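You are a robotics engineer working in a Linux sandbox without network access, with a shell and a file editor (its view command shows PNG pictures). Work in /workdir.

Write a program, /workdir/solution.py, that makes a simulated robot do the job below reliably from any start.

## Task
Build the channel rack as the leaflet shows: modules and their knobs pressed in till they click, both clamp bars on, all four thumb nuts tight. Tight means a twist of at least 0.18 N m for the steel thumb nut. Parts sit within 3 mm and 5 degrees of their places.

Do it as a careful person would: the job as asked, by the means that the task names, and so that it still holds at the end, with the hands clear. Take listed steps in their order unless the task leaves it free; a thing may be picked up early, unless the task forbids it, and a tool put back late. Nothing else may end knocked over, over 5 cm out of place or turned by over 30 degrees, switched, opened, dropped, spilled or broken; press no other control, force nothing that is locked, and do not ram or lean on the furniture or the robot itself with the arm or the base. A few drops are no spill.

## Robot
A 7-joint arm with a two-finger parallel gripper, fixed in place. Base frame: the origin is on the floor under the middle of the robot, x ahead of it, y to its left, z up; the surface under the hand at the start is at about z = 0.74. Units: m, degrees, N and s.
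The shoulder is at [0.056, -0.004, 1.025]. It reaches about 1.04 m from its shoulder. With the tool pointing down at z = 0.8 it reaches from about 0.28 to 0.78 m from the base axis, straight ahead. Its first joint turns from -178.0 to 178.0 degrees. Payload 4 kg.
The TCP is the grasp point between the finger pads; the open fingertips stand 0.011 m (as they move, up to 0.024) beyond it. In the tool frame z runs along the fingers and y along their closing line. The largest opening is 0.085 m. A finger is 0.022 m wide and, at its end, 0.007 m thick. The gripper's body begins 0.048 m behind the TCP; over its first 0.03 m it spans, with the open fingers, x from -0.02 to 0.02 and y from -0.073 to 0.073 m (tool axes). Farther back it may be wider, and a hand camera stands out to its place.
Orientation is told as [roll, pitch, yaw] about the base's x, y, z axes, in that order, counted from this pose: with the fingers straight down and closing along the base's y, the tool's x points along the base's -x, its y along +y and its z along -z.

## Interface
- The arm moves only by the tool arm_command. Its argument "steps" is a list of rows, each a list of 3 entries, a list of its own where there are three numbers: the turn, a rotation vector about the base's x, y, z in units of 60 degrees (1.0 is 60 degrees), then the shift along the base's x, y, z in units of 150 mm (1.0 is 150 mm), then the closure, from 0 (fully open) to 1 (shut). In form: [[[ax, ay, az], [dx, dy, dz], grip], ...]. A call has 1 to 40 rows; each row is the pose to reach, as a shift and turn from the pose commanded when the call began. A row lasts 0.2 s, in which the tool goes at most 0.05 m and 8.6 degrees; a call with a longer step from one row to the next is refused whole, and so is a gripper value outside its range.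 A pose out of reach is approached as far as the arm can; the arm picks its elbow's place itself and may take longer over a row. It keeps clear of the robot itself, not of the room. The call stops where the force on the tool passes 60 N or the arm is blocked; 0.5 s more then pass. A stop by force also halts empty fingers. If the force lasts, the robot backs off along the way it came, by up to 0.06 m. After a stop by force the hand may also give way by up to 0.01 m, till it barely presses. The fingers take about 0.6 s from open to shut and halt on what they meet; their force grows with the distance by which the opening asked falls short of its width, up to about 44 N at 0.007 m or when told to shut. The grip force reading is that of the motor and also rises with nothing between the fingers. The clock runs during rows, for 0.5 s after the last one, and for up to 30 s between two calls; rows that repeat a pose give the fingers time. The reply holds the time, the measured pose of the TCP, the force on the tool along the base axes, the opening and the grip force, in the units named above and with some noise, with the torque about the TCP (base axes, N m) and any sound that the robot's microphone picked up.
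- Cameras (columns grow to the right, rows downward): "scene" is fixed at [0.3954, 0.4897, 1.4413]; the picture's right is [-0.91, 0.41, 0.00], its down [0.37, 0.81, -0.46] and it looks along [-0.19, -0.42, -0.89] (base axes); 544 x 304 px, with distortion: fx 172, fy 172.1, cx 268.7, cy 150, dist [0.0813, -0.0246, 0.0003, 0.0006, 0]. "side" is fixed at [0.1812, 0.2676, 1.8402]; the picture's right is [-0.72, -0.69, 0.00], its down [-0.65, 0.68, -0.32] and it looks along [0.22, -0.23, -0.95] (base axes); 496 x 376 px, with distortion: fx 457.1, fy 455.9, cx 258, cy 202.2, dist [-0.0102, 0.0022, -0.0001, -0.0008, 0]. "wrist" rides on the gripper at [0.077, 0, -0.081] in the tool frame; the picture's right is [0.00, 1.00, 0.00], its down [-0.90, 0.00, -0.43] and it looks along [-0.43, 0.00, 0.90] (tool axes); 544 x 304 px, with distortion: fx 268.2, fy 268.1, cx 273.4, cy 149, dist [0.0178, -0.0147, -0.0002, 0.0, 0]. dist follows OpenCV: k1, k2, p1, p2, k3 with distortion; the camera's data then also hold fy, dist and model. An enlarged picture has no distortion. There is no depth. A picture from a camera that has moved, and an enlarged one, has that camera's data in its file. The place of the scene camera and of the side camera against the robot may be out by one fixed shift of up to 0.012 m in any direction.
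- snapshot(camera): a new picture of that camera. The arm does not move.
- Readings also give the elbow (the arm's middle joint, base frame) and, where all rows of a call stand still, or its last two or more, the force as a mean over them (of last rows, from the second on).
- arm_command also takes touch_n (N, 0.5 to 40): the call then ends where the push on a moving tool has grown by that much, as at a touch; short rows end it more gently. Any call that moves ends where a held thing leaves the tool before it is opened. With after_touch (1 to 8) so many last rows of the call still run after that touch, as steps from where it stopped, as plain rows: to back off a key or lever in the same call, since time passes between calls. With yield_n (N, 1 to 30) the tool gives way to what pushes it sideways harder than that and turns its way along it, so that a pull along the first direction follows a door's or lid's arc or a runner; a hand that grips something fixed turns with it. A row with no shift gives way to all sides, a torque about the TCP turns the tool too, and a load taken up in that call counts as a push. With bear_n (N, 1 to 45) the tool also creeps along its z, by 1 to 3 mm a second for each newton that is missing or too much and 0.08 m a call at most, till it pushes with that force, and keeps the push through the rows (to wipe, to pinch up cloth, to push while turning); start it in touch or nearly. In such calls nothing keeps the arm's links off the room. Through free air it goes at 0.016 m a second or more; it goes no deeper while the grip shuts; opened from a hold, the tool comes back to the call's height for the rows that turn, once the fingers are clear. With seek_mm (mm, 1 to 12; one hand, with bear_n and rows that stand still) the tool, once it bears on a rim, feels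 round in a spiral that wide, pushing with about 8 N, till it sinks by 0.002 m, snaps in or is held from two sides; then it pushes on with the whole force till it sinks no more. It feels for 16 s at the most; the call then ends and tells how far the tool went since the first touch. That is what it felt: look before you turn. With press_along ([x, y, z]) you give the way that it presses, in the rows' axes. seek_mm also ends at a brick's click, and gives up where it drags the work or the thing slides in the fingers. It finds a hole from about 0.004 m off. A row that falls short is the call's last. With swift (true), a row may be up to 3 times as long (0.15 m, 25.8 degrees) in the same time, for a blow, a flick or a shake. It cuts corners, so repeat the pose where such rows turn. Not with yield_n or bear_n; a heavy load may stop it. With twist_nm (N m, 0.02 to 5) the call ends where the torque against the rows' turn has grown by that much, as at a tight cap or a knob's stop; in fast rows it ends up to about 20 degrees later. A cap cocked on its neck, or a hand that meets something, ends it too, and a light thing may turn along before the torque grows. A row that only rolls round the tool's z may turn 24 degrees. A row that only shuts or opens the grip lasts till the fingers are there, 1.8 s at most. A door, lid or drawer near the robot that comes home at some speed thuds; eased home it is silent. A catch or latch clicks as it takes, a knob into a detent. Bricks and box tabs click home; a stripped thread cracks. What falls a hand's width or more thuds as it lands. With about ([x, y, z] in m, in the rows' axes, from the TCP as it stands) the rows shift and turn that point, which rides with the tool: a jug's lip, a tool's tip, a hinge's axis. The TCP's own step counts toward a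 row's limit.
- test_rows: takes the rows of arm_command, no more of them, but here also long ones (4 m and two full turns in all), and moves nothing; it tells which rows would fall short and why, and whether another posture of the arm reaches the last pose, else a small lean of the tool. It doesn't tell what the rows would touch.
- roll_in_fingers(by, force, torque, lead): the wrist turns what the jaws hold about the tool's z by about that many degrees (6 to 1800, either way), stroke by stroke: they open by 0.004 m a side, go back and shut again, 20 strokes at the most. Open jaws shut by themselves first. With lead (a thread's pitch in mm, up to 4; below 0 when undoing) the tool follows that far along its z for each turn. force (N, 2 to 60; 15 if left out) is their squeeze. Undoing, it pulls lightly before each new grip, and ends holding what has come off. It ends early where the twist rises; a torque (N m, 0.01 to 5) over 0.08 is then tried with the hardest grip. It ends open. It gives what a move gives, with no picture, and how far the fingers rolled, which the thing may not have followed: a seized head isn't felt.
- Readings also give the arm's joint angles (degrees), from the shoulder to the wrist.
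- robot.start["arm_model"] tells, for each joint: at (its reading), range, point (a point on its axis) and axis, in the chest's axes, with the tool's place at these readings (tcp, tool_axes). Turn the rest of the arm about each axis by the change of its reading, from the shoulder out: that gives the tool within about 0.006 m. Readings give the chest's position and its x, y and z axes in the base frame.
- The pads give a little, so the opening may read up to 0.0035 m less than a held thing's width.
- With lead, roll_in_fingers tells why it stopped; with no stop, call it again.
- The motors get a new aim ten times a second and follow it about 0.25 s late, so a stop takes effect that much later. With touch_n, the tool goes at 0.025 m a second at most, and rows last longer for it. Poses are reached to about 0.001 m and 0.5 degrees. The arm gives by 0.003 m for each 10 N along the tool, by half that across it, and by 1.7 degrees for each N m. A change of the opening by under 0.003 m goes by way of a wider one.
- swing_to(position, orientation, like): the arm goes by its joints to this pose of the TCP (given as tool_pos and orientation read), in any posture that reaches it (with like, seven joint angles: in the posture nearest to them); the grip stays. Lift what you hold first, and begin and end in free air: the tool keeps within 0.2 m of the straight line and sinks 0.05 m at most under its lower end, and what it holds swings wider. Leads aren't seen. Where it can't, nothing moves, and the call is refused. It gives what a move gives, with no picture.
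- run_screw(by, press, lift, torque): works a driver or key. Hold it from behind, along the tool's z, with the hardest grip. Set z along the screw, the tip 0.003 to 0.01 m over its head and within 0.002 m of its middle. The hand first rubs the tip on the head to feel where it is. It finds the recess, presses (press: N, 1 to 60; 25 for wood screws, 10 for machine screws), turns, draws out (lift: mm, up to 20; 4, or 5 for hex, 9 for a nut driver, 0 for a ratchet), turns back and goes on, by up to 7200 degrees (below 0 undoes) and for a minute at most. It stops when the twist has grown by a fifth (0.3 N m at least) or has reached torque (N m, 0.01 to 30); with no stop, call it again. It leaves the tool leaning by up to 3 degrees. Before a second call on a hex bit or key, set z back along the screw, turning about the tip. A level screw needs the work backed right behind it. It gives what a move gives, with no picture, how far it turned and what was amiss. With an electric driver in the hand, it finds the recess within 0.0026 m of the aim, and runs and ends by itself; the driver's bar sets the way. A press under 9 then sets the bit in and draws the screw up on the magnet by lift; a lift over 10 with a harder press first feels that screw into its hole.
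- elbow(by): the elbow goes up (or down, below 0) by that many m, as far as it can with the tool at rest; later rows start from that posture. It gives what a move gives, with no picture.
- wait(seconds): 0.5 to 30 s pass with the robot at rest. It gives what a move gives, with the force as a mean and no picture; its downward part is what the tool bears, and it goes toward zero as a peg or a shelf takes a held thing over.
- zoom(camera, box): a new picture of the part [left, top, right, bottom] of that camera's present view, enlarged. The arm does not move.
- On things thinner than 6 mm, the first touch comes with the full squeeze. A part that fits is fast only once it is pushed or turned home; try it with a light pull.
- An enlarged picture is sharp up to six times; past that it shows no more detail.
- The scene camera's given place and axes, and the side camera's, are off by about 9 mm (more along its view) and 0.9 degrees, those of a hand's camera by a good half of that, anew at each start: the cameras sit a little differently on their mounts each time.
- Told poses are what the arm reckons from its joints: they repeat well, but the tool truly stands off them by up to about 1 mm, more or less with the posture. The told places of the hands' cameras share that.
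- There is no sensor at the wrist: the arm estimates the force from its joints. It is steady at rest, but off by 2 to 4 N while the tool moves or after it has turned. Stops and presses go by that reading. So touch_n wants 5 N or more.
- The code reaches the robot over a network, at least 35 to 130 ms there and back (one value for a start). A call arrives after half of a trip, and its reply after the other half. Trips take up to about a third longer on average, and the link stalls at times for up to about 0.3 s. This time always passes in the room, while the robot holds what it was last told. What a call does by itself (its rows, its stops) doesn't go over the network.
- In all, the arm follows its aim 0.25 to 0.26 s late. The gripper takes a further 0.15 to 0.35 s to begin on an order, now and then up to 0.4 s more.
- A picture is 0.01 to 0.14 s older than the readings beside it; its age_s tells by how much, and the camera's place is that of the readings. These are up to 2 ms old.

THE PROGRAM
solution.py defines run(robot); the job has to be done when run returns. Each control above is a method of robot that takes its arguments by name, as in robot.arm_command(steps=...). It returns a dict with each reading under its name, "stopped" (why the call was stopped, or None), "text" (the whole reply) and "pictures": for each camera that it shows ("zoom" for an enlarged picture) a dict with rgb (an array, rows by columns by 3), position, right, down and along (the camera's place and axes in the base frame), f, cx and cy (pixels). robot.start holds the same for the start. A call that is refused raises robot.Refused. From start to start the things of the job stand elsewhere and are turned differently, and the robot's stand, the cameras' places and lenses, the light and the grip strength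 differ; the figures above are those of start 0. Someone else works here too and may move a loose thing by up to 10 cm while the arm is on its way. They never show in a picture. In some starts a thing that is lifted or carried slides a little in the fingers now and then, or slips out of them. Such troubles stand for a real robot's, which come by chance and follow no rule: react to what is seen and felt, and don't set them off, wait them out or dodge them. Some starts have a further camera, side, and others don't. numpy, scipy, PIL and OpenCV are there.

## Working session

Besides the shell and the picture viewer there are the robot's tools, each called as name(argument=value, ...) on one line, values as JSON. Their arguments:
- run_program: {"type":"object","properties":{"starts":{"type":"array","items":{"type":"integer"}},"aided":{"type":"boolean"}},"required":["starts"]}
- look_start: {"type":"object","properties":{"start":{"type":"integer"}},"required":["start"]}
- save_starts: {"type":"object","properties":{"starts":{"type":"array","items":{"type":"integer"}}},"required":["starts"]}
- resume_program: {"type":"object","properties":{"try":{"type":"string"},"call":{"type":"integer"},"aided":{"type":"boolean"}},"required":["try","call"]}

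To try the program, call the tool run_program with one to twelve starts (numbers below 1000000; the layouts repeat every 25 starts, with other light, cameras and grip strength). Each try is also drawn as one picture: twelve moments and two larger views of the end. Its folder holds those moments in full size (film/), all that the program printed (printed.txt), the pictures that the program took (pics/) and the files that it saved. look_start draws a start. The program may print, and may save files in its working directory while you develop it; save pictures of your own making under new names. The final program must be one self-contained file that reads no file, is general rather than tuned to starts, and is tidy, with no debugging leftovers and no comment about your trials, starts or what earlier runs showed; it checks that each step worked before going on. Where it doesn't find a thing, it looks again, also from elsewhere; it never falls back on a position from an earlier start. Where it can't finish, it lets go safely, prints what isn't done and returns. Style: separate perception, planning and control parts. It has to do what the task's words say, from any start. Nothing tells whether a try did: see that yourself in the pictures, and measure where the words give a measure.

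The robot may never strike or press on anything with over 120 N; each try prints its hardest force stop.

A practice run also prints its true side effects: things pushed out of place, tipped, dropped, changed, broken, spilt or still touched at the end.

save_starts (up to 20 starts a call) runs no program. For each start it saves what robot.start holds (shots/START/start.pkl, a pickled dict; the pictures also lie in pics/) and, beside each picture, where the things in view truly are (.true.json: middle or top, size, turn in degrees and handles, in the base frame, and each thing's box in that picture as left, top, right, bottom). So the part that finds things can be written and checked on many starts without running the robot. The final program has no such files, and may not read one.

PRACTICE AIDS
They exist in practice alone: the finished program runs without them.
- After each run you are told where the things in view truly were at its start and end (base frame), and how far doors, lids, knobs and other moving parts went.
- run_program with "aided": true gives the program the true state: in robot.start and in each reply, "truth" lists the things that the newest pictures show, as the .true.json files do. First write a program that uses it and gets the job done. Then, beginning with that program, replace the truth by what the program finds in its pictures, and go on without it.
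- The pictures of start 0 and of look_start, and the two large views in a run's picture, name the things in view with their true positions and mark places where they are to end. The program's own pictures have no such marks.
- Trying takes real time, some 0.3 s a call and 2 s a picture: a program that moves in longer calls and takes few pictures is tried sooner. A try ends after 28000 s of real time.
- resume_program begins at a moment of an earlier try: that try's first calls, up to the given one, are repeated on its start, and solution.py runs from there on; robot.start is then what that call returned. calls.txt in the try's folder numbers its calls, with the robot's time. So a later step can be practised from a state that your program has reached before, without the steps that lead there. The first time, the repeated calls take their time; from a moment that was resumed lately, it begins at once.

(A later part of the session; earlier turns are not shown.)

View /workdir/view/a.png

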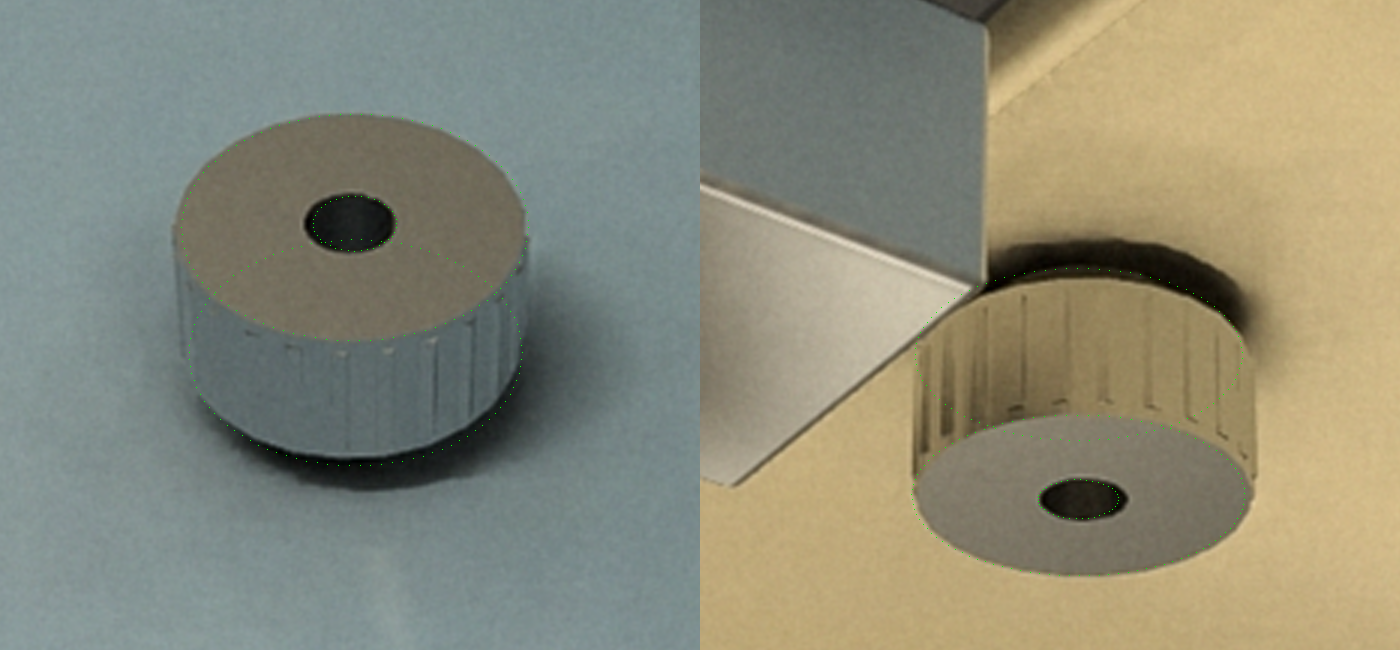

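```bash
cd /workdir; ls; wc -l src/*; cat mk.sh; cat src/00_head.py src/10_parts.py
```

```text
__pycache__
exp1.py
exp2.py
exp3.py
exp4.py
exp5.py
exp6.py
exp7.py
mk.sh
pics
runs
shots
solution.py
src
start0
tools
view
  101 src/00_head.py
  235 src/10_parts.py
  469 src/20_vision.py
  101 src/30_kin.py
  284 src/40_plan.py
  146 src/50_arm.py
  345 src/60_job.py
 1681 total
#!/bin/bash
# usage: mk.sh experiment.py [state.pkl]
cat src/*.py tools/hooks.py > solution.py
if [ -n "$2" ]; then python3 - "$2" >> solution.py <<'P'
import sys,base64,pickle
b=open(sys.argv[1],'rb').read(); print('STATE=pickle.loads(base64.b64decode(%r))'%base64.b64encode(b)); print('resume at call',pickle.loads(b)['calls'],file=sys.stderr)
P
fi
cat $1 >> solution.py; python3 -m py_compile solution.py
"""Builds the channel rack: seven modules, six knobs, two clamp bars and four thumb nuts.

The file has four parts: geometry and part drawings, perception, planning, and control.
Lengths are in metres and angles in degrees unless a name says otherwise. A pose is a 4x4 matrix.
"""
import itertools
from dataclasses import dataclass, replace

import cv2
import numpy as np
from scipy.optimize import least_squares, linear_sum_assignment
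from scipy.spatial.transform import Rotation

# ======================================================================================
# Geometry
# ======================================================================================

MM = 0.001
UP = np.array([0.0, 0.0, 1.0])


def pose(rotation=np.eye(3), position=(0.0, 0.0, 0.0)):
    out = np.eye(4)
    out[:3, :3] = rotation
    out[:3, 3] = position
    return out


def shift(x=0.0, y=0.0, z=0.0):
    return pose(position=(x, y, z))


def turn(axis, degrees):
    """Pose that turns about the named axis."""
    c, s = np.cos(np.radians(degrees)), np.sin(np.radians(degrees))
    i = ("xyz".index(axis) + 1) % 3
    j = (i + 1) % 3
    out = np.eye(4)
    out[i, i], out[i, j], out[j, i], out[j, j] = c, -s, s, c
    return out


def upright(position, yaw=0.0):
    return shift(*position) @ turn("z", yaw)


def inverse(frame):
    return pose(frame[:3, :3].T, -frame[:3, :3].T @ frame[:3, 3])


def apply(frame, points):
    return np.asarray(points, float) @ frame[:3, :3].T + frame[:3, 3]


def from_twist(twist):
    """Pose from a shift and a rotation vector in radians."""
    return pose(cv2.Rodrigues(np.array(twist[3:], float))[0], twist[:3])


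def to_twist(frame):
    return np.r_[frame[:3, 3], Rotation.from_matrix(frame[:3, :3]).as_rotvec()]


def unit(vectors):
    return vectors / np.maximum(np.linalg.norm(vectors, axis=-1, keepdims=True), 1e-12)


def wrap(degrees):
    return (degrees + 180.0) % 360.0 - 180.0


def bearing(vector):
    return float(np.degrees(np.arctan2(vector[1], vector[0])))


def yaw_of(frame):
    return bearing(frame[:3, 0])


def tilt_of(frame):
    return float(np.degrees(np.arccos(np.clip(frame[2, 2], -1.0, 1.0))))


def apart(a, b):
    """Horizontal distance between two poses."""
    return float(np.linalg.norm(a[:2, 3] - b[:2, 3]))


def angle_between(a, b):
    return float(np.degrees(np.linalg.norm(to_twist(inverse(a) @ b)[3:])))


def raised(frame, height):
    return shift(z=height) @ frame


def hand_pose(position, heading, lean=0.0):
    """Tool pose with the camera toward `heading` and the fingers swung that way by `lean`."""
    return upright(position, heading) @ turn("y", -lean) @ turn("x", 180.0)


# ======================================================================================
# Drawings of the parts and of the hand
# ======================================================================================
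# Rack frame: middle of its top face, x along the row as read from the front, y to the back.
# A module's frame is the middle of its face plate, y toward the label. Knobs, bars and nuts have
# theirs in the middle of the top face.

LEAFLET_ORDER = ("white", "red", "yellow", "blue", "orange", "purple", "green")
KNOB_COLOURS = LEAFLET_ORDER[1:]

TABLE_HEIGHT = 0.74

RACK = np.array([354.0, 144.0, 63.0]) * MM
SLOT = np.array([38.0, 102.0]) * MM
SLOT_PITCH = 42 * MM
STUD_AT = np.array([162.0, 60.0]) * MM
STUD_RADIUS, STUD_HEIGHT = 3 * MM, 27 * MM
COLLAR_RADIUS, COLLAR_HEIGHT = 8 * MM, 3 * MM

PLATE = np.array([41.0, 128.0, 3.0]) * MM
MODULE_BODY = np.array([37.0, 100.0]) * MM
MODULE_HEIGHT = 53 * MM
HANDLE = np.array([12.0, 24.0, 22.0]) * MM
HANDLE_Y = -34 * MM
SHAFT_Y, SHAFT_RADIUS, SHAFT_HEIGHT = 18 * MM, 3 * MM, 13 * MM
DIAL_Y, DIAL_RADIUS, DOT_RADIUS = 18.2 * MM, 14.6 * MM, 0.95 * MM
LAMP_Y, LAMP_RADIUS = 24.2 * MM, 3.9 * MM

KNOB_RADIUS, KNOB_FACE_RADIUS, KNOB_CAP_RADIUS, KNOB_HEIGHT = 10 * MM, 8.5 * MM, 5 * MM, 18 * MM
BAR = np.array([348.0, 16.0, 10.0]) * MM
BAR_HOLE_RADIUS = 4.2 * MM
BAR_REST_HEIGHT = 26 * MM
NUT_RADIUS, NUT_HOLE_RADIUS, NUT_HEIGHT = 13 * MM, 3.4 * MM, 12 * MM
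TRAY, TRAY_WALL, TRAY_FLOOR = np.array([235.0, 335.0, 12.0]) * MM, 2.5 * MM, 4 * MM
LEAFLET, LEAFLET_SLOPE = np.array([424.0, 305.0]) * MM, 60.0

FULL_OPENING = 85.3 * MM
FINGER_HALF_WIDTH = 11 * MM
CAMERA_MOUNT = shift(0.077, 0.0, -0.0812) @ turn("y", -25.5) @ turn("z", 90.0)


def slot_x(index):
    return (index - 3) * SLOT_PITCH


def fingertip(opening):
    """How far the fingertips stand beyond the grasp point; the linkage swings them out as they shut."""
    return float(np.sqrt(0.0575 ** 2 - (0.037 - (FULL_OPENING - opening) / 2) ** 2)) - 0.033


def finger_blocks(opening):
    """Boxes (low corner, high corner) in the tool frame that enclose both fingers."""
    tip, half = fingertip(opening), opening / 2
    one = [((-0.011, half, tip - 0.018), (0.011, half + 0.0072, tip)),
           ((-0.011, half, tip - 0.038), (0.011, half + 0.0135, tip - 0.018)),
           ((-0.0145, half + 0.002, tip - 0.050), (0.0145, half + 0.022, tip - 0.038)),
           ((-0.020, 0.006 + half / 2, -0.075), (0.020, half + 0.040 - half / 5, tip - 0.047))]
    other = [((low[0], -high[1], low[2]), (high[0], -low[1], high[2])) for low, high in one]
    return np.array(one + other)


def hand_blocks(opening):
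    """Boxes for the whole hand: fingers, palm, camera and wrist."""
    body = [((-0.038, -0.048, -0.170), (0.038, 0.048, -0.075)), ((0.035, -0.065, -0.135), (0.110, 0.065, -0.060)),
            ((-0.055, -0.055, -0.360), (0.055, 0.055, -0.170))]
    return np.concatenate([finger_blocks(opening), body])


def centred(size, x=0.0, y=0.0, top=0.0):
    """A box of the given size whose top face has its middle at the given place."""
    return (x - size[0] / 2, y - size[1] / 2, top - size[2]), (x + size[0] / 2, y + size[1] / 2, top)


BLOCKS = {
    "module": np.array([centred(PLATE), centred((*MODULE_BODY, MODULE_HEIGHT)), centred(HANDLE, 0, HANDLE_Y, HANDLE[2]),
                        centred((2 * SHAFT_RADIUS, 2 * SHAFT_RADIUS, SHAFT_HEIGHT), 0, SHAFT_Y, SHAFT_HEIGHT)]),
    "knob": np.array([centred((2 * KNOB_RADIUS, 2 * KNOB_RADIUS, KNOB_HEIGHT))]),
    "nut": np.array([centred((2 * NUT_RADIUS, 2 * NUT_RADIUS, NUT_HEIGHT))]),
    "bar": np.array([centred(BAR)]),
}
HEIGHT = {"module": MODULE_HEIGHT, "knob": KNOB_HEIGHT, "nut": NUT_HEIGHT, "bar": BAR[2]}
FITTED_HEIGHT = {"module": PLATE[2], "knob": PLATE[2] + 3 * MM + KNOB_HEIGHT, "bar": PLATE[2] + BAR[2],
                 "nut": PLATE[2] + BAR[2] + NUT_HEIGHT}


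def corners(low, high):
    return np.array(list(itertools.product(*zip(low, high))))


def extent(kind, frame, margin=10 * MM):
    """The corners of a box round a part."""
    return apply(frame, corners(BLOCKS[kind][:, 0].min(axis=0) - margin, BLOCKS[kind][:, 1].max(axis=0) + margin))


# An outline is an array with a point and the edge's direction there in each row.


def line(a, b, step=2 * MM):
    a, b = np.array(a, float), np.array(b, float)
    count = max(2, int(np.linalg.norm(b - a) / step))
    where = (np.arange(count)[:, None] + 0.5) / count
    return np.c_[a + where * (b - a), np.tile(unit(b - a), (count, 1))]


def rectangle(width, depth, x=0.0, y=0.0, z=0.0, step=2 * MM, trim=1.5 * MM):
    w, d = width / 2, depth / 2
    return np.vstack([line((x - w + trim, y + s * d, z), (x + w - trim, y + s * d, z), step) for s in (-1, 1)]
                     + [line((x + s * w, y - d + trim, z), (x + s * w, y + d - trim, z), step) for s in (-1, 1)])


def circle(radius, x=0.0, y=0.0, z=0.0, count=40):
    angle = np.linspace(0, 2 * np.pi, count, endpoint=False)
    c, s, o = np.cos(angle), np.sin(angle), np.zeros(count)
    return np.c_[x + radius * c, y + radius * s, z + o, -s, c, o]


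def facing(outline, eye, centre=(0.0, 0.0)):
    """The rows of a closed level outline whose outer side is turned to the eye."""
    normal = np.c_[outline[:, 4], -outline[:, 3]]
    normal *= np.sign(np.sum(normal * (outline[:, :2] - centre), axis=1))[:, None]
    return np.sum(normal * (eye[:2] - outline[:, :2]), axis=1) > 0


def flanks(radius, x, y, low, high, eye, step=1 * MM):
    """The two sides of an upright cylinder as the eye sees them."""
    toward = eye[:2] - (x, y)
    if np.linalg.norm(toward) < 0.2 * abs(eye[2] - high):
        return np.zeros((0, 6))
    side = radius * unit(np.array([-toward[1], toward[0]]))
    return np.vstack([line((x + s * side[0], y + s * side[1], low), (x + s * side[0], y + s * side[1], high), step)
                      for s in (-1, 1)])


def hidden(points, eye, low, high):
    """Which points a box hides from the eye."""
    ray = eye - points
    ray = np.where(np.abs(ray) < 1e-9, 1e-9, ray)
    a, b = (np.array(low) - points) / ray, (np.array(high) - points) / ray
    enter, leave = np.minimum(a, b).max(axis=1), np.maximum(a, b).min(axis=1)
    return (enter < leave) & (leave > 1e-3) & (enter < 1.0)


def plate_outline(eye):
    return rectangle(*PLATE[:2])


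def module_outline(eye):
    top, bottom = rectangle(*PLATE[:2]), rectangle(*PLATE[:2], z=-PLATE[2])
    edges = np.vstack([top, bottom[facing(bottom, eye)]])
    low, high = np.array([-7 * MM, HANDLE_Y - 13 * MM, 0.0]), np.array([7 * MM, HANDLE_Y + 13 * MM, HANDLE[2] + MM])
    return edges[~hidden(edges[:, :3], eye, low, high)]


def handle_outline(eye):
    return rectangle(*(HANDLE[:2] - 0.6 * MM), y=HANDLE_Y, z=HANDLE[2] - 0.3 * MM, step=1 * MM)


def whole_module_outline(eye):
    return np.vstack([module_outline(eye), handle_outline(eye)])


def dial_outline(eye):
    dots = [circle(DOT_RADIUS, DIAL_RADIUS * np.sin(angle), DIAL_Y + DIAL_RADIUS * np.cos(angle), count=8)
            for angle in np.radians(np.linspace(-135.0, 135.0, 11))]
    return np.vstack(dots)


def lamp_outline(eye):
    return circle(LAMP_RADIUS, y=LAMP_Y, count=48)


def joined(*shapes):
    return lambda eye: np.vstack([shape(eye) for shape in shapes])


def placed(shape, frame):
    """The outline of a shape that stands at `frame`."""
    def outline(eye):
        rows = shape(apply(inverse(frame), eye))
        return np.c_[apply(frame, rows[:, :3]), rows[:, 3:] @ frame[:3, :3].T]
    return outline


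def knob_face_outline(eye):
    return np.vstack([circle(KNOB_CAP_RADIUS), circle(9.4 * MM)])


def nut_face_outline(eye):
    return np.vstack([circle(NUT_HOLE_RADIUS), circle(12.7 * MM)])


def knob_outline(eye):
    rim = circle(KNOB_RADIUS, z=-1.5 * MM)
    return np.vstack([circle(KNOB_CAP_RADIUS), circle(KNOB_FACE_RADIUS, count=24), rim[~facing(rim, eye)],
                      flanks(KNOB_RADIUS, 0.0, 0.0, -KNOB_HEIGHT, -2 * MM, eye, 2 * MM)])


def nut_outline(eye):
    return np.vstack([circle(NUT_HOLE_RADIUS, count=32), circle(NUT_RADIUS, count=48),
                      flanks(NUT_RADIUS, 0.0, 0.0, -NUT_HEIGHT, 0.0, eye, 2 * MM)])


def bar_outline(eye):
    ends = [line((s * BAR[0] / 2, -6.5 * MM, 0), (s * BAR[0] / 2, 6.5 * MM, 0), 1 * MM) for s in (-1, 1)]
    holes = [circle(BAR_HOLE_RADIUS, x=s * STUD_AT[0], count=28) for s in (-1, 1)]
    return np.vstack([rectangle(*BAR[:2], step=4 * MM)] + ends + holes)


def tray_outline(eye):
    return np.vstack([rectangle(*(TRAY[:2] - inset), step=4 * MM, trim=12 * MM) for inset in (0.0, 2 * TRAY_WALL)])


def leaflet_outline(eye):
    return rectangle(*LEAFLET, y=LEAFLET[1] / 2, step=4 * MM)


def rack_outline(filled=(), bars=()):
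    """Outline of the rack with modules in the given slots and bars on the given sides (-1 is the front)."""
    case = [rectangle(*RACK[:2], step=3 * MM)]
    case += [rectangle(*SLOT, x=slot_x(i), step=3 * MM) for i in range(7) if i not in filled]
    case += [circle(COLLAR_RADIUS, sx * STUD_AT[0], sy * STUD_AT[1], COLLAR_HEIGHT, 24)
             for sx in (-1, 1) for sy in (-1, 1) if sy not in bars]
    case += [rectangle(*PLATE[:2], x=slot_x(i), z=PLATE[2], step=6 * MM) for i in filled]
    edges = np.vstack(case)
    covers = [((-BAR[0] / 2, s * STUD_AT[1] - BAR[1] / 2, 0.0), (BAR[0] / 2, s * STUD_AT[1] + BAR[1] / 2, 14 * MM))
              for s in bars]

    def outline(eye):
        seen = np.ones(len(edges), bool)
        for low, high in covers:
            seen &= ~hidden(edges[:, :3], eye, low, high)
        return edges[seen]
    return outline
```

```bash
cd /workdir; cat src/20_vision.py
```

```text
# ======================================================================================
# Perception
# ======================================================================================


class View:
    """One undistorted picture of the hand camera, with the hand's pose when it was taken."""

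    def __init__(self, picture, opening, correction=None):
        axes = np.c_[picture["right"], picture["down"], picture["along"]]
        self.told = pose(Rotation.from_matrix(axes).as_matrix(), picture["position"])
        self.tool = self.told @ inverse(CAMERA_MOUNT)
        self.rgb = np.ascontiguousarray(picture["rgb"], np.float32)
        self.f, self.centre = float(picture["f"]), np.array([picture["cx"], picture["cy"]], float)
        self.opening = opening
        self.calibrate(correction)

    def calibrate(self, correction):
        """Applies the camera's true seat on its mount and masks the fingers."""
        self.camera = self.told if correction is None else self.told @ correction
        self.eye = self.camera[:3, 3]
        self.clear = np.ones(self.rgb.shape[:2], np.uint8)
        margin = 9 * MM if correction is None else 1.2 * MM
        for low, high in finger_blocks(self.opening):
            self.cover(self.tool, low - margin, high + margin)

    def cover(self, frame, low, high):
        """Masks what a box hides."""
        pixels, depth = self.project(apply(frame, corners(low, high)))
        if depth.min() > 0.005:
            cv2.fillConvexPoly(self.clear, cv2.convexHull(np.clip(pixels, -2e4, 2e4).astype(np.int32)), 0)

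    def project(self, points):
        local = (np.asarray(points) - self.eye) @ self.camera[:3, :3]
        depth = local[..., 2]
        return self.centre + self.f * local[..., :2] / np.maximum(depth, 1e-3)[..., None], depth

    def sample(self, pixels, image=None):
        """Colours at the given pixels (rows by columns by 2) and whether they are in clear view."""
        grid = np.clip(pixels, -1e4, 1e4).astype(np.float32)
        colours = cv2.remap(self.rgb if image is None else image, grid, None, cv2.INTER_LINEAR,
                            borderMode=cv2.BORDER_REPLICATE)
        return colours, cv2.remap(self.clear, grid, None, cv2.INTER_NEAREST) > 0

    def colours(self, frame, points):
        """Colours of those points of a frame that are in clear view."""
        colours, clear = self.sample(self.project(apply(frame, points))[0][None])
        return colours[clear]

    def pixel_size(self, point):
        return float(max(self.project(point)[1], 0.02)) / self.f

    def rectify(self, frame, half_x, half_y, cell):
        """The picture laid onto the frame's xy plane; rows run along y and the middle is its origin."""
        xs = np.arange(-round(half_x / cell), round(half_x / cell) + 1) * cell
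        ys = np.arange(-round(half_y / cell), round(half_y / cell) + 1) * cell
        plane = frame[:3, 3] + xs[None, :, None] * frame[:3, 0] + ys[:, None, None] * frame[:3, 1]
        blur = 0.45 * cell / self.pixel_size(frame[:3, 3])
        image = cv2.GaussianBlur(self.rgb, (0, 0), blur) if blur > 0.5 else self.rgb
        pixels, depth = self.project(plane)
        colours, clear = self.sample(pixels, image)
        return colours, clear & (depth > 0.02)


def edge_field(image, clear):
    """Per cell, the edge's direction as a doubled-angle vector whose length saturates at 1."""
    smooth = cv2.GaussianBlur(image, (0, 0), 0.7)
    gx, gy = cv2.Sobel(smooth, cv2.CV_32F, 1, 0) / 8, cv2.Sobel(smooth, cv2.CV_32F, 0, 1) / 8
    xx, yy, xy = (gx * gx).sum(axis=2), (gy * gy).sum(axis=2), (gx * gy).sum(axis=2)
    inner = cv2.erode(clear.astype(np.uint8), np.ones((3, 3), np.uint8)) > 0
    grain = np.median((xx + yy)[inner]) if inner.any() else 0.0
    weight = inner / (xx + yy + np.clip(12.0 * grain, 16.0, 150.0))
    return np.dstack([(xx - yy) * weight, 2 * xy * weight]).astype(np.float32)


def match_scores(edges, outline, eye, cell):
    """How well the outline, shifted to each cell, lies on edges of its own direction (-1 to 1)."""
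    def flatten(points):
        return eye[:2] + (points[:, :2] - eye[:2]) * (eye[2] / (eye[2] - points[:, 2]))[:, None]

    spots = flatten(outline[:, :3])
    along = flatten(outline[:, :3] + 1e-4 * outline[:, 3:]) - spots
    doubled = 2 * np.arctan2(along[:, 1], along[:, 0]) + np.pi
    reach = np.ceil(np.abs(spots).max(axis=0) / cell).astype(int) + 1
    kernel = np.zeros((2 * reach[1] + 2, 2 * reach[0] + 2, 2), np.float32)
    place = spots / cell + reach
    base = np.floor(place).astype(int)
    for offset in itertools.product((0, 1), repeat=2):
        share = np.prod(1 - np.abs(place - base - offset), axis=1) / len(spots)
        np.add.at(kernel, (base[:, 1] + offset[1], base[:, 0] + offset[0]),
                  share[:, None] * np.c_[np.cos(doubled), np.sin(doubled)])
    return sum(cv2.filter2D(edges[..., k], -1, kernel[..., k], anchor=tuple(int(r) for r in reach),
                            borderType=cv2.BORDER_CONSTANT) for k in (0, 1))


def search(views, shape, guess, radius, yaws=(0.0,), cell=None, count=1, spacing=20 * MM):
    """The best places of a shape in the guess's plane, as (score, pose), best first."""
    eye = apply(inverse(guess), views[0].eye)
    radius = np.broadcast_to(radius, 2)
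    outlines = []
    for yaw in yaws:
        spin = turn("z", yaw)
        outline = shape(apply(inverse(spin), eye))
        outlines.append(np.c_[apply(spin, outline[:, :3]), apply(spin, outline[:, 3:])])
    half = np.abs(np.vstack(outlines)[:, :2]).max(axis=0) + 6 * MM + radius
    cell = cell or max(0.9 * views[0].pixel_size(guess[:3, 3]), half.max() / 220, 0.3 * MM)
    planes = [view.rectify(guess, half[0], half[1], cell) for view in views]
    edges = sum(edge_field(*plane) for plane in planes)
    edges /= np.maximum(np.sum([clear for _, clear in planes], axis=0), 1)[..., None]
    best, best_yaw = np.full(edges.shape[:2], -1.0, np.float32), np.zeros(edges.shape[:2], np.float32)
    for yaw, outline in zip(yaws, outlines):
        scores = match_scores(edges, outline, eye, cell)
        best_yaw[scores > best] = yaw
        best = np.maximum(best, scores)
    ys, xs = (np.indices(best.shape) - np.array(best.shape)[:, None, None] // 2) * cell
    best[(np.abs(xs) > radius[0] + cell / 2) | (np.abs(ys) > radius[1] + cell / 2)] = -1.0
    found = []
    for _ in range(count):
        at = np.unravel_index(np.argmax(best), best.shape)
        found.append((float(best[at]), guess @ upright((xs[at], ys[at], 0.0), float(best_yaw[at]))))
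        best[np.hypot(xs - xs[at], ys - ys[at]) < spacing] = -1.0
    return found


@dataclass
class Fit:
    """A fitted pose, the share of the visible outline that lies on edges, and the pictures' information."""
    pose: np.ndarray
    support: float
    seen: float
    information: np.ndarray


def edge_offsets(view, outline, frame, reach):
    """For each visible outline point: the offset to the nearest edge, its weight and its Jacobian."""
    points = apply(frame, outline[:, :3])
    pixels, depth = view.project(points)
    along = view.project(points + 1e-4 * outline[:, 3:] @ frame[:3, :3].T)[0] - pixels
    along = unit(along)
    normal = np.c_[-along[:, 1], along[:, 0]]
    size = np.maximum(depth, 0.02) / view.f
    span = max(3, int(np.ceil(reach / np.median(size)))) + 3
    steps = np.arange(-span, span + 1.0)
    grid = pixels[:, None] + steps[None, :, None] * normal[:, None]
    strips = [view.sample(grid + side * along[:, None]) for side in (-1.5, 0.0, 1.5)]
    visible = strips[1][1][:, span - 3:span + 4].all(axis=1) & (depth > 0.02)
    slope = cv2.filter2D(sum(strip for strip, _ in strips) / 3, -1, np.array([[-1, -2.5, 0, 2.5, 1]], np.float32) / 9,
                         borderType=cv2.BORDER_REPLICATE)
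    strength = np.linalg.norm(slope, axis=2) * strips[1][1]
    left, middle, right = strength[:, :-2], strength[:, 1:-1], strength[:, 2:]
    peak = (middle >= left) & (middle > right) & (middle > 3.0)
    where = steps[1:-1] + 0.5 * (left - right) / np.minimum(left - 2 * middle + right, -1e-6)
    width = np.maximum(reach / size, 1.2)[:, None]
    merit = peak * np.sqrt(middle) * np.exp(-0.5 * np.minimum((where / width) ** 2, 50.0)) * (np.abs(where) < 2 * width)
    rows, chosen = np.arange(len(points)), merit.argmax(axis=1)
    contrast = middle[rows, chosen]
    weight = (merit[rows, chosen] > 0) * contrast / (contrast + 8.0)

    slant = np.sum(normal * (pixels - view.centre), axis=1) / view.f
    push = (np.c_[normal, -slant] @ view.camera[:3, :3].T @ frame[:3, :3]) / size[:, None]
    jacobian = np.c_[push, np.cross(outline[:, :3], push)]
    offset = np.where(weight > 0, where[rows, chosen], 0.0)
    return offset[visible], weight[visible], jacobian[visible], size[visible]


def fit_pose(views, shape, start, spread, prior=None, reaches=(1.5 * MM, 0.8 * MM, 0.5 * MM, 0.35 * MM)):
    """Refines a pose on the edges in the pictures.

    `spread` tells how far it may differ from `prior`: x, y, z in mm and three turns in degrees.
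    """
    prior = start if prior is None else prior
    stiffness = np.diag(1 / np.r_[np.array(spread[:3]) * MM, np.radians(spread[3:])] ** 2)
    frame, support, seen, information = start, 0.0, 0.0, np.zeros((6, 6))
    for reach in reaches:
        outlines = [shape(apply(inverse(frame), view.eye)) for view in views]
        parts = [edge_offsets(view, outline, frame, reach) for view, outline in zip(views, outlines)]
        offset, weight, jacobian, size = (np.concatenate(column) for column in zip(*parts))
        if len(offset) < 8:
            return Fit(frame, 0.0, 0.0, np.zeros((6, 6)))
        scale = np.maximum(0.5 * reach / size, 0.5)
        noise = np.maximum(0.4 * MM / size, 1.0)
        drift, step = to_twist(inverse(prior) @ frame), np.zeros(6)
        for _ in range(5):
            trust = weight / (1 + ((offset - jacobian @ step) / scale) ** 2) / noise ** 2
            information = jacobian.T @ (jacobian * trust[:, None])
            step = np.linalg.solve(information + stiffness, jacobian.T @ (trust * offset) - stiffness @ drift)
        frame = frame @ from_twist(step)
        support = float(np.mean((weight > 0) & (np.abs(offset - jacobian @ step) < np.maximum(noise, reach / size))))
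        seen = len(offset) / max(len(outline) for outline in outlines)
    return Fit(frame, support, seen, information)


def calibrate_hand_camera(views, fits):
    """The camera's seat on its mount and the rack's pose, from fits of the rack in several views."""
    slack = np.diag(np.r_[[0.4 * MM] * 3, [0.0015] * 3] ** 2)
    seen = [inverse(view.camera) @ fit.pose for view, fit in zip(views, fits)]
    whiteners = [np.linalg.cholesky(np.linalg.inv(4 * np.linalg.inv(fit.information) + slack)).T for fit in fits]
    first = upright(fits[0].pose[:3, 3], yaw_of(fits[0].pose))

    def unpack(x):
        return from_twist(x[:6] * 1e-3), first @ from_twist(np.r_[x[6:9], 0.0, 0.0, x[9]] * 1e-3)

    def misfit(x):
        correction, rack = unpack(x)
        return np.concatenate([whiten @ to_twist(inverse(view.told @ correction @ local) @ rack)
                               for view, local, whiten in zip(views, seen, whiteners)] + [x[:3] / 6.0, x[3:6] / 12.0])

    solution = least_squares(misfit, np.zeros(10), loss="soft_l1", f_scale=2.0)
    return *unpack(solution.x), float(np.sqrt(np.mean(solution.fun ** 2)))


# ---- Finding the parts ---------------------------------------------------------------


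@dataclass(eq=False)
class Thing:
    """A part as last seen: its kind, pose, colour name, mean colour and how well it matched."""
    kind: str
    pose: np.ndarray
    rgb: np.ndarray
    quality: float
    colour: str = ""

    def __str__(self):
        return f"{self.colour} {self.kind}".strip()


def ground_point(view, height, pixel):
    ray = view.camera[:3, :3] @ np.r_[(np.array(pixel) - view.centre) / view.f, 1.0]
    return view.eye + ray * (height - view.eye[2]) / min(ray[2], -0.3)


def field_of_view(view, height):
    """The middle (as a level pose) and half sizes of what the view shows at the given height."""
    rows, columns = view.clear.shape
    middle = upright(ground_point(view, height, (columns / 2, rows / 2)), yaw_of(view.camera))
    ends = apply(inverse(middle), [ground_point(view, height, p) for p in corners((0, 0), (columns, rows))])
    low, high = np.clip(ends.min(axis=0), -0.4, 0.4), np.clip(ends.max(axis=0), -0.4, 0.4)
    return middle @ shift(*(low + high) / 2), (high - low)[:2] / 2


def showing(views, frame, points, share=0.7):
    """The views that show most of the given points."""
    return [view for view in views if len(view.colours(frame, points)) >= share * len(points)]


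def chroma(rgb):
    return (np.max(rgb, axis=-1) - np.min(rgb, axis=-1)) / (np.max(rgb, axis=-1) + 10.0)


def hue(rgb):
    return float(cv2.cvtColor(np.array([[rgb]], np.float32), cv2.COLOR_RGB2HSV)[0, 0, 0])


def paint(views, frame, points):
    """The colour at the points in the view with the least glare, and how evenly they are coloured."""
    samples = [view.colours(frame, points) for view in views]
    samples = [sample for sample in samples if len(sample) > len(points) / 3]
    if not samples:
        return np.zeros(3), 0.0
    middles = [np.median(sample, axis=0) for sample in samples]
    even = [np.mean(np.linalg.norm(sample - middle, axis=1) < 18 + 0.16 * np.linalg.norm(middle))
            for sample, middle in zip(samples, middles)]
    return max(middles, key=chroma), float(np.median(even))


def distinct(candidates, spacing):
    """The best of (score, pose) pairs that lie at least `spacing` apart."""
    kept = []
    for score, frame in sorted(candidates, key=lambda candidate: -candidate[0]):
        if all(apart(frame, other) > spacing for _, other in kept):
            kept.append((score, frame))
    return kept


def ring(radius, count=20):
    return circle(radius, count=count)[:, :3]


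PAINT_SPOTS = {
    "module": MM * np.array([(x, y, 0) for x in (-16, 16) for y in range(-60, 11, 10)]
                            + [(x, y, 0) for x in (-16, -8, 0, 8, 16) for y in (60, -12, -59)]),
    "knob": ring(7.2 * MM),
    "nut": np.vstack([ring(6 * MM), ring(10 * MM)]),
    "bar": MM * np.array([(x, y, 0) for x in range(-150, 151, 20) for y in (-4, 4)]),
}


def check_module(views, score, frame):
    """The module at a candidate place, with its way round read from the handle, or None."""
    views = showing(views, frame, PAINT_SPOTS["module"], 0.6)
    if paint(views, frame, PAINT_SPOTS["module"])[1] < 0.5:
        return None
    frame = fit_pose(views, plate_outline, frame, (10, 10, 1, 1, 1, 5), reaches=(3 * MM, 2 * MM, MM)).pose
    rgb, even = paint(views, frame, PAINT_SPOTS["module"])
    if even < 0.75:
        return None
    ways = [frame, frame @ turn("z", 180.0)]
    handles = [max(search([view], handle_outline, way, 2.5 * MM, cell=0.8 * MM)[0][0] for view in views)
               for way in ways]
    fit = fit_pose(views, whole_module_outline, ways[int(np.argmax(handles))], (10, 10, 0.5, 0.5, 0.5, 5),
                   reaches=(1.5 * MM, MM))
    if max(handles) < 0.35 or abs(handles[0] - handles[1]) < 0.15 or fit.support < 0.6:
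        return None
    return Thing("module", fit.pose, rgb, (score + even + fit.support + max(handles)) / 4)


def check_round(kind, views, score, frame):
    """The knob or nut at a candidate place, or None."""
    views = showing(views, frame, PAINT_SPOTS[kind], 0.8)
    if not views:
        return None
    fit = fit_pose(views, knob_outline if kind == "knob" else nut_outline, frame, (5, 5, 1, 0.01, 0.01, 0.01),
                   reaches=(2 * MM, MM, MM))
    rgb, even = paint(views, fit.pose, PAINT_SPOTS[kind])
    if kind == "knob":
        plausible = score > 0.62 and fit.support > 0.55 and chroma(rgb) > 0.12
    else:
        plausible = score > 0.75 and fit.support > 0.4 and chroma(rgb) < 0.24
    return Thing(kind, fit.pose, rgb, (score + even + fit.support) / 3) if plausible and even > 0.7 else None


def find_things(kind, views, table):
    """The upright modules, knobs or nuts that the views show, best first."""
    shape, yaws, cell = {"module": (plate_outline, np.arange(0.0, 180.0, 4.0), 2 * MM),
                         "knob": (knob_face_outline, (0.0,), MM), "nut": (nut_face_outline, (0.0,), MM)}[kind]
    candidates = []
    for view in views:
        middle, radius = field_of_view(view, table + TRAY_FLOOR / 2 + HEIGHT[kind])
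        candidates += search([view], shape, middle, radius, yaws, cell, count=8, spacing=15 * cell)
    things = [check_module(views, score, frame) if kind == "module" else check_round(kind, views, score, frame)
              for score, frame in distinct([c for c in candidates if c[0] > 0.5], 3 * MM)]
    kept = []
    for thing in sorted(filter(None, things), key=lambda thing: -thing.quality):
        if all(apart(thing.pose, other.pose) > 17 * cell for other in kept):
            kept.append(thing)
    return kept


FINE = (1.2 * MM, 0.7 * MM, 0.45 * MM, 0.3 * MM)


def outline_of(thing):
    if thing.kind == "module":
        return joined(whole_module_outline, lamp_outline if thing.colour == "white" else dial_outline)
    return {"knob": knob_outline, "nut": nut_outline, "bar": bar_outline}[thing.kind]


def measure(shape, view, expected, radius, spread, turns=(0.0,)):
    """A fit of a shape that lies within `radius` of the expected pose."""
    _, start = search([view], shape, expected, radius, turns)[0]
    return fit_pose([view], shape, start, spread, reaches=FINE)


def likeliest_slide(view, shape, pads):
    """Where a shape that sat at `pads` fits the picture best after sliding and swinging between the fingers."""
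    scale = min(1.0, view.pixel_size(pads[:3, 3]) / (0.55 * MM))
    edges = edge_field(cv2.resize(view.rgb, None, fx=scale, fy=scale, interpolation=cv2.INTER_AREA),
                       cv2.resize(view.clear, None, fx=scale, fy=scale, interpolation=cv2.INTER_NEAREST))
    outline = shape(apply(inverse(pads), view.eye))
    offsets = MM * np.array([(x, 0.0, z) for x in np.arange(-9.0, 9.1, 0.75) for z in np.arange(-6.0, 14.1, 0.8)])
    best = (-np.inf, pads)
    for angle in np.arange(-21.0, 21.1, 1.5):
        swung = pads @ turn("y", angle)
        points = apply(swung, outline[:, :3])
        along = view.project(points + 1e-4 * outline[:, 3:] @ swung[:3, :3].T)[0] - view.project(points)[0]
        doubled = 2 * np.arctan2(along[:, 1], along[:, 0]) + np.pi
        pixels = (view.project(points + (offsets @ pads[:3, :3].T)[:, None])[0] + 0.5) * scale - 0.5
        met = cv2.remap(edges, np.clip(pixels, -1e4, 1e4).astype(np.float32), None, cv2.INTER_LINEAR)
        scores = np.mean(met[..., 0] * np.cos(doubled) + met[..., 1] * np.sin(doubled), axis=1)
        scores -= 0.5 * np.linalg.norm(offsets, axis=1) + abs(angle) / 1000
        if scores.max() > best[0]:
            best = (scores.max(), pads @ shift(*offsets[scores.argmax()]) @ turn("y", angle))
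    return best[1]


def measure_in_fingers(view, thing, seat):
    """A fit of a held part that was last known to sit at `seat` in the tool frame."""
    pads = view.tool @ shift(z=fingertip(view.opening) - 6 * MM)
    local = inverse(pads) @ view.tool @ seat
    shape = placed(outline_of(thing), local)
    swing = 1.5 if thing.kind in ("module", "bar") else 0.4
    starts = [search([view], outline_of(thing), view.tool @ seat, 2 * MM)[0][1] @ inverse(local),
              likeliest_slide(view, shape, pads)]
    still, slid = (fit_pose([view], shape, start, (1, 1, give, 0.3, swing, 0.5), reaches=FINE)
                   for start, give in zip(starts, (0.4, 1.0)))
    fit = slid if slid.support > still.support + 0.08 else still
    return replace(fit, pose=fit.pose @ local)


def find_bars(views, near, radius, yaws):
    """The bars that lie level near the given pose."""
    bars = []
    for score, frame in search(views, bar_outline, near, radius, yaws, 1.5 * MM, count=2, spacing=18 * MM):
        fit = fit_pose(views, bar_outline, frame, (10, 10, 3, 0.01, 0.5, 5), reaches=(2 * MM, 1.5 * MM, 1.2 * MM))
        rgb, _ = paint(views, fit.pose, PAINT_SPOTS["bar"])
        if score > 0.7 and fit.support > 0.7 and chroma(rgb) < 0.24:
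            bars.append(Thing("bar", fit.pose, rgb, score))
    return bars


def find_rack(view, outline, near):
    """The rack's pose, if the view shows most of it, with its front toward the side of `near`'s front."""
    for _, frame in search([view], outline, near, (0.35, 0.2), np.arange(-90.0, 90.0, 2.0), 2.5 * MM, count=3):
        fit = fit_pose([view], outline, frame, (20, 20, 10, 1.5, 1.5, 3), reaches=np.array([4, 3, 2, 1.5, 1]) * MM)
        if fit.support > 0.74 and fit.seen > 0.8:
            return upright(fit.pose[:3, 3], yaw_of(fit.pose))
    return None


def find_trays(views, rack):
    middle = rack @ shift(z=TRAY[2] - RACK[2])
    found = search(views, tray_outline, middle, (0.45, 0.15), np.arange(-24.0, 24.1), 1.5 * MM, count=2, spacing=0.25)
    fits = [fit_pose(views, tray_outline, frame, (10, 10, 1, 0.01, 0.01, 5), reaches=(1.5 * MM, MM))
            for score, frame in found if score > 0.4]
    return [fit.pose for fit in fits if fit.support > 0.65]


class Room:
    """For each spot of the table, how far round it the pictures show plain, empty surface."""

    HALF, CELL = (0.6, 0.3), 2 * MM

    def __init__(self, views, rack):
        self.frame = rack @ shift(z=TRAY_FLOOR - RACK[2])
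        planes = [view.rectify(self.frame, *self.HALF, self.CELL) for view in views]
        seen = np.sum([clear for _, clear in planes], axis=0)
        edges = sum(np.linalg.norm(edge_field(*plane), axis=2) for plane in planes) / np.maximum(seen, 1)
        plain = (cv2.GaussianBlur(edges, (0, 0), 1.0) < 0.22) & (seen > 0)
        self.radius = cv2.distanceTransform(plain.astype(np.uint8), cv2.DIST_L2, 5) * self.CELL

    def at(self, points):
        cells = np.round((apply(inverse(self.frame), points)[:, :2] + self.HALF) / self.CELL).astype(int)
        return self.radius[cells[:, 1], cells[:, 0]]


def find_leaflet(view, rack):
    """The pose of the leaflet's foot, or None."""
    guesses = [rack @ upright((0.0, y, -RACK[2]), yaw) @ turn("x", LEAFLET_SLOPE)
               for y in np.arange(0.09, 0.26, 0.012) for yaw in np.arange(-12.0, 12.1, 3.0)]
    _, frame = max((search([view], leaflet_outline, guess, (0.13, 6 * MM), cell=3 * MM)[0] for guess in guesses),
                   key=lambda found: found[0])
    fit = fit_pose([view], leaflet_outline, frame, (30, 3, 30, 1, 8, 1), reaches=(8 * MM, 5 * MM, 3 * MM, 2 * MM, MM))
    return fit.pose if fit.support > 0.7 else None


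HUES = {"red": 5.0, "orange": 23.0, "yellow": 48.0, "green": 122.0, "blue": 221.0, "purple": 276.0}


def colour_cost(rgb, name):
    if name == "white":
        return 400.0 * max(chroma(rgb) - 0.15, 0.0) + 0.5 * max(120.0 - np.max(rgb), 0.0)
    return abs(wrap(hue(rgb) - HUES[name])) + 400.0 * max(0.24 - chroma(rgb), 0.0)


def name_colours(things, names):
    """Gives each name to at most one of the things, and returns those that got one."""
    if not things:
        return []
    costs = np.array([[min(colour_cost(thing.rgb, name), 60.0) ** 2 + 400.0 * (1.0 - thing.quality) for name in names]
                      for thing in things])
    named = []
    for row, column in zip(*linear_sum_assignment(costs)):
        if colour_cost(things[row].rgb, names[column]) < 60.0:
            things[row].colour = names[column]
            named.append(things[row])
    return named
```

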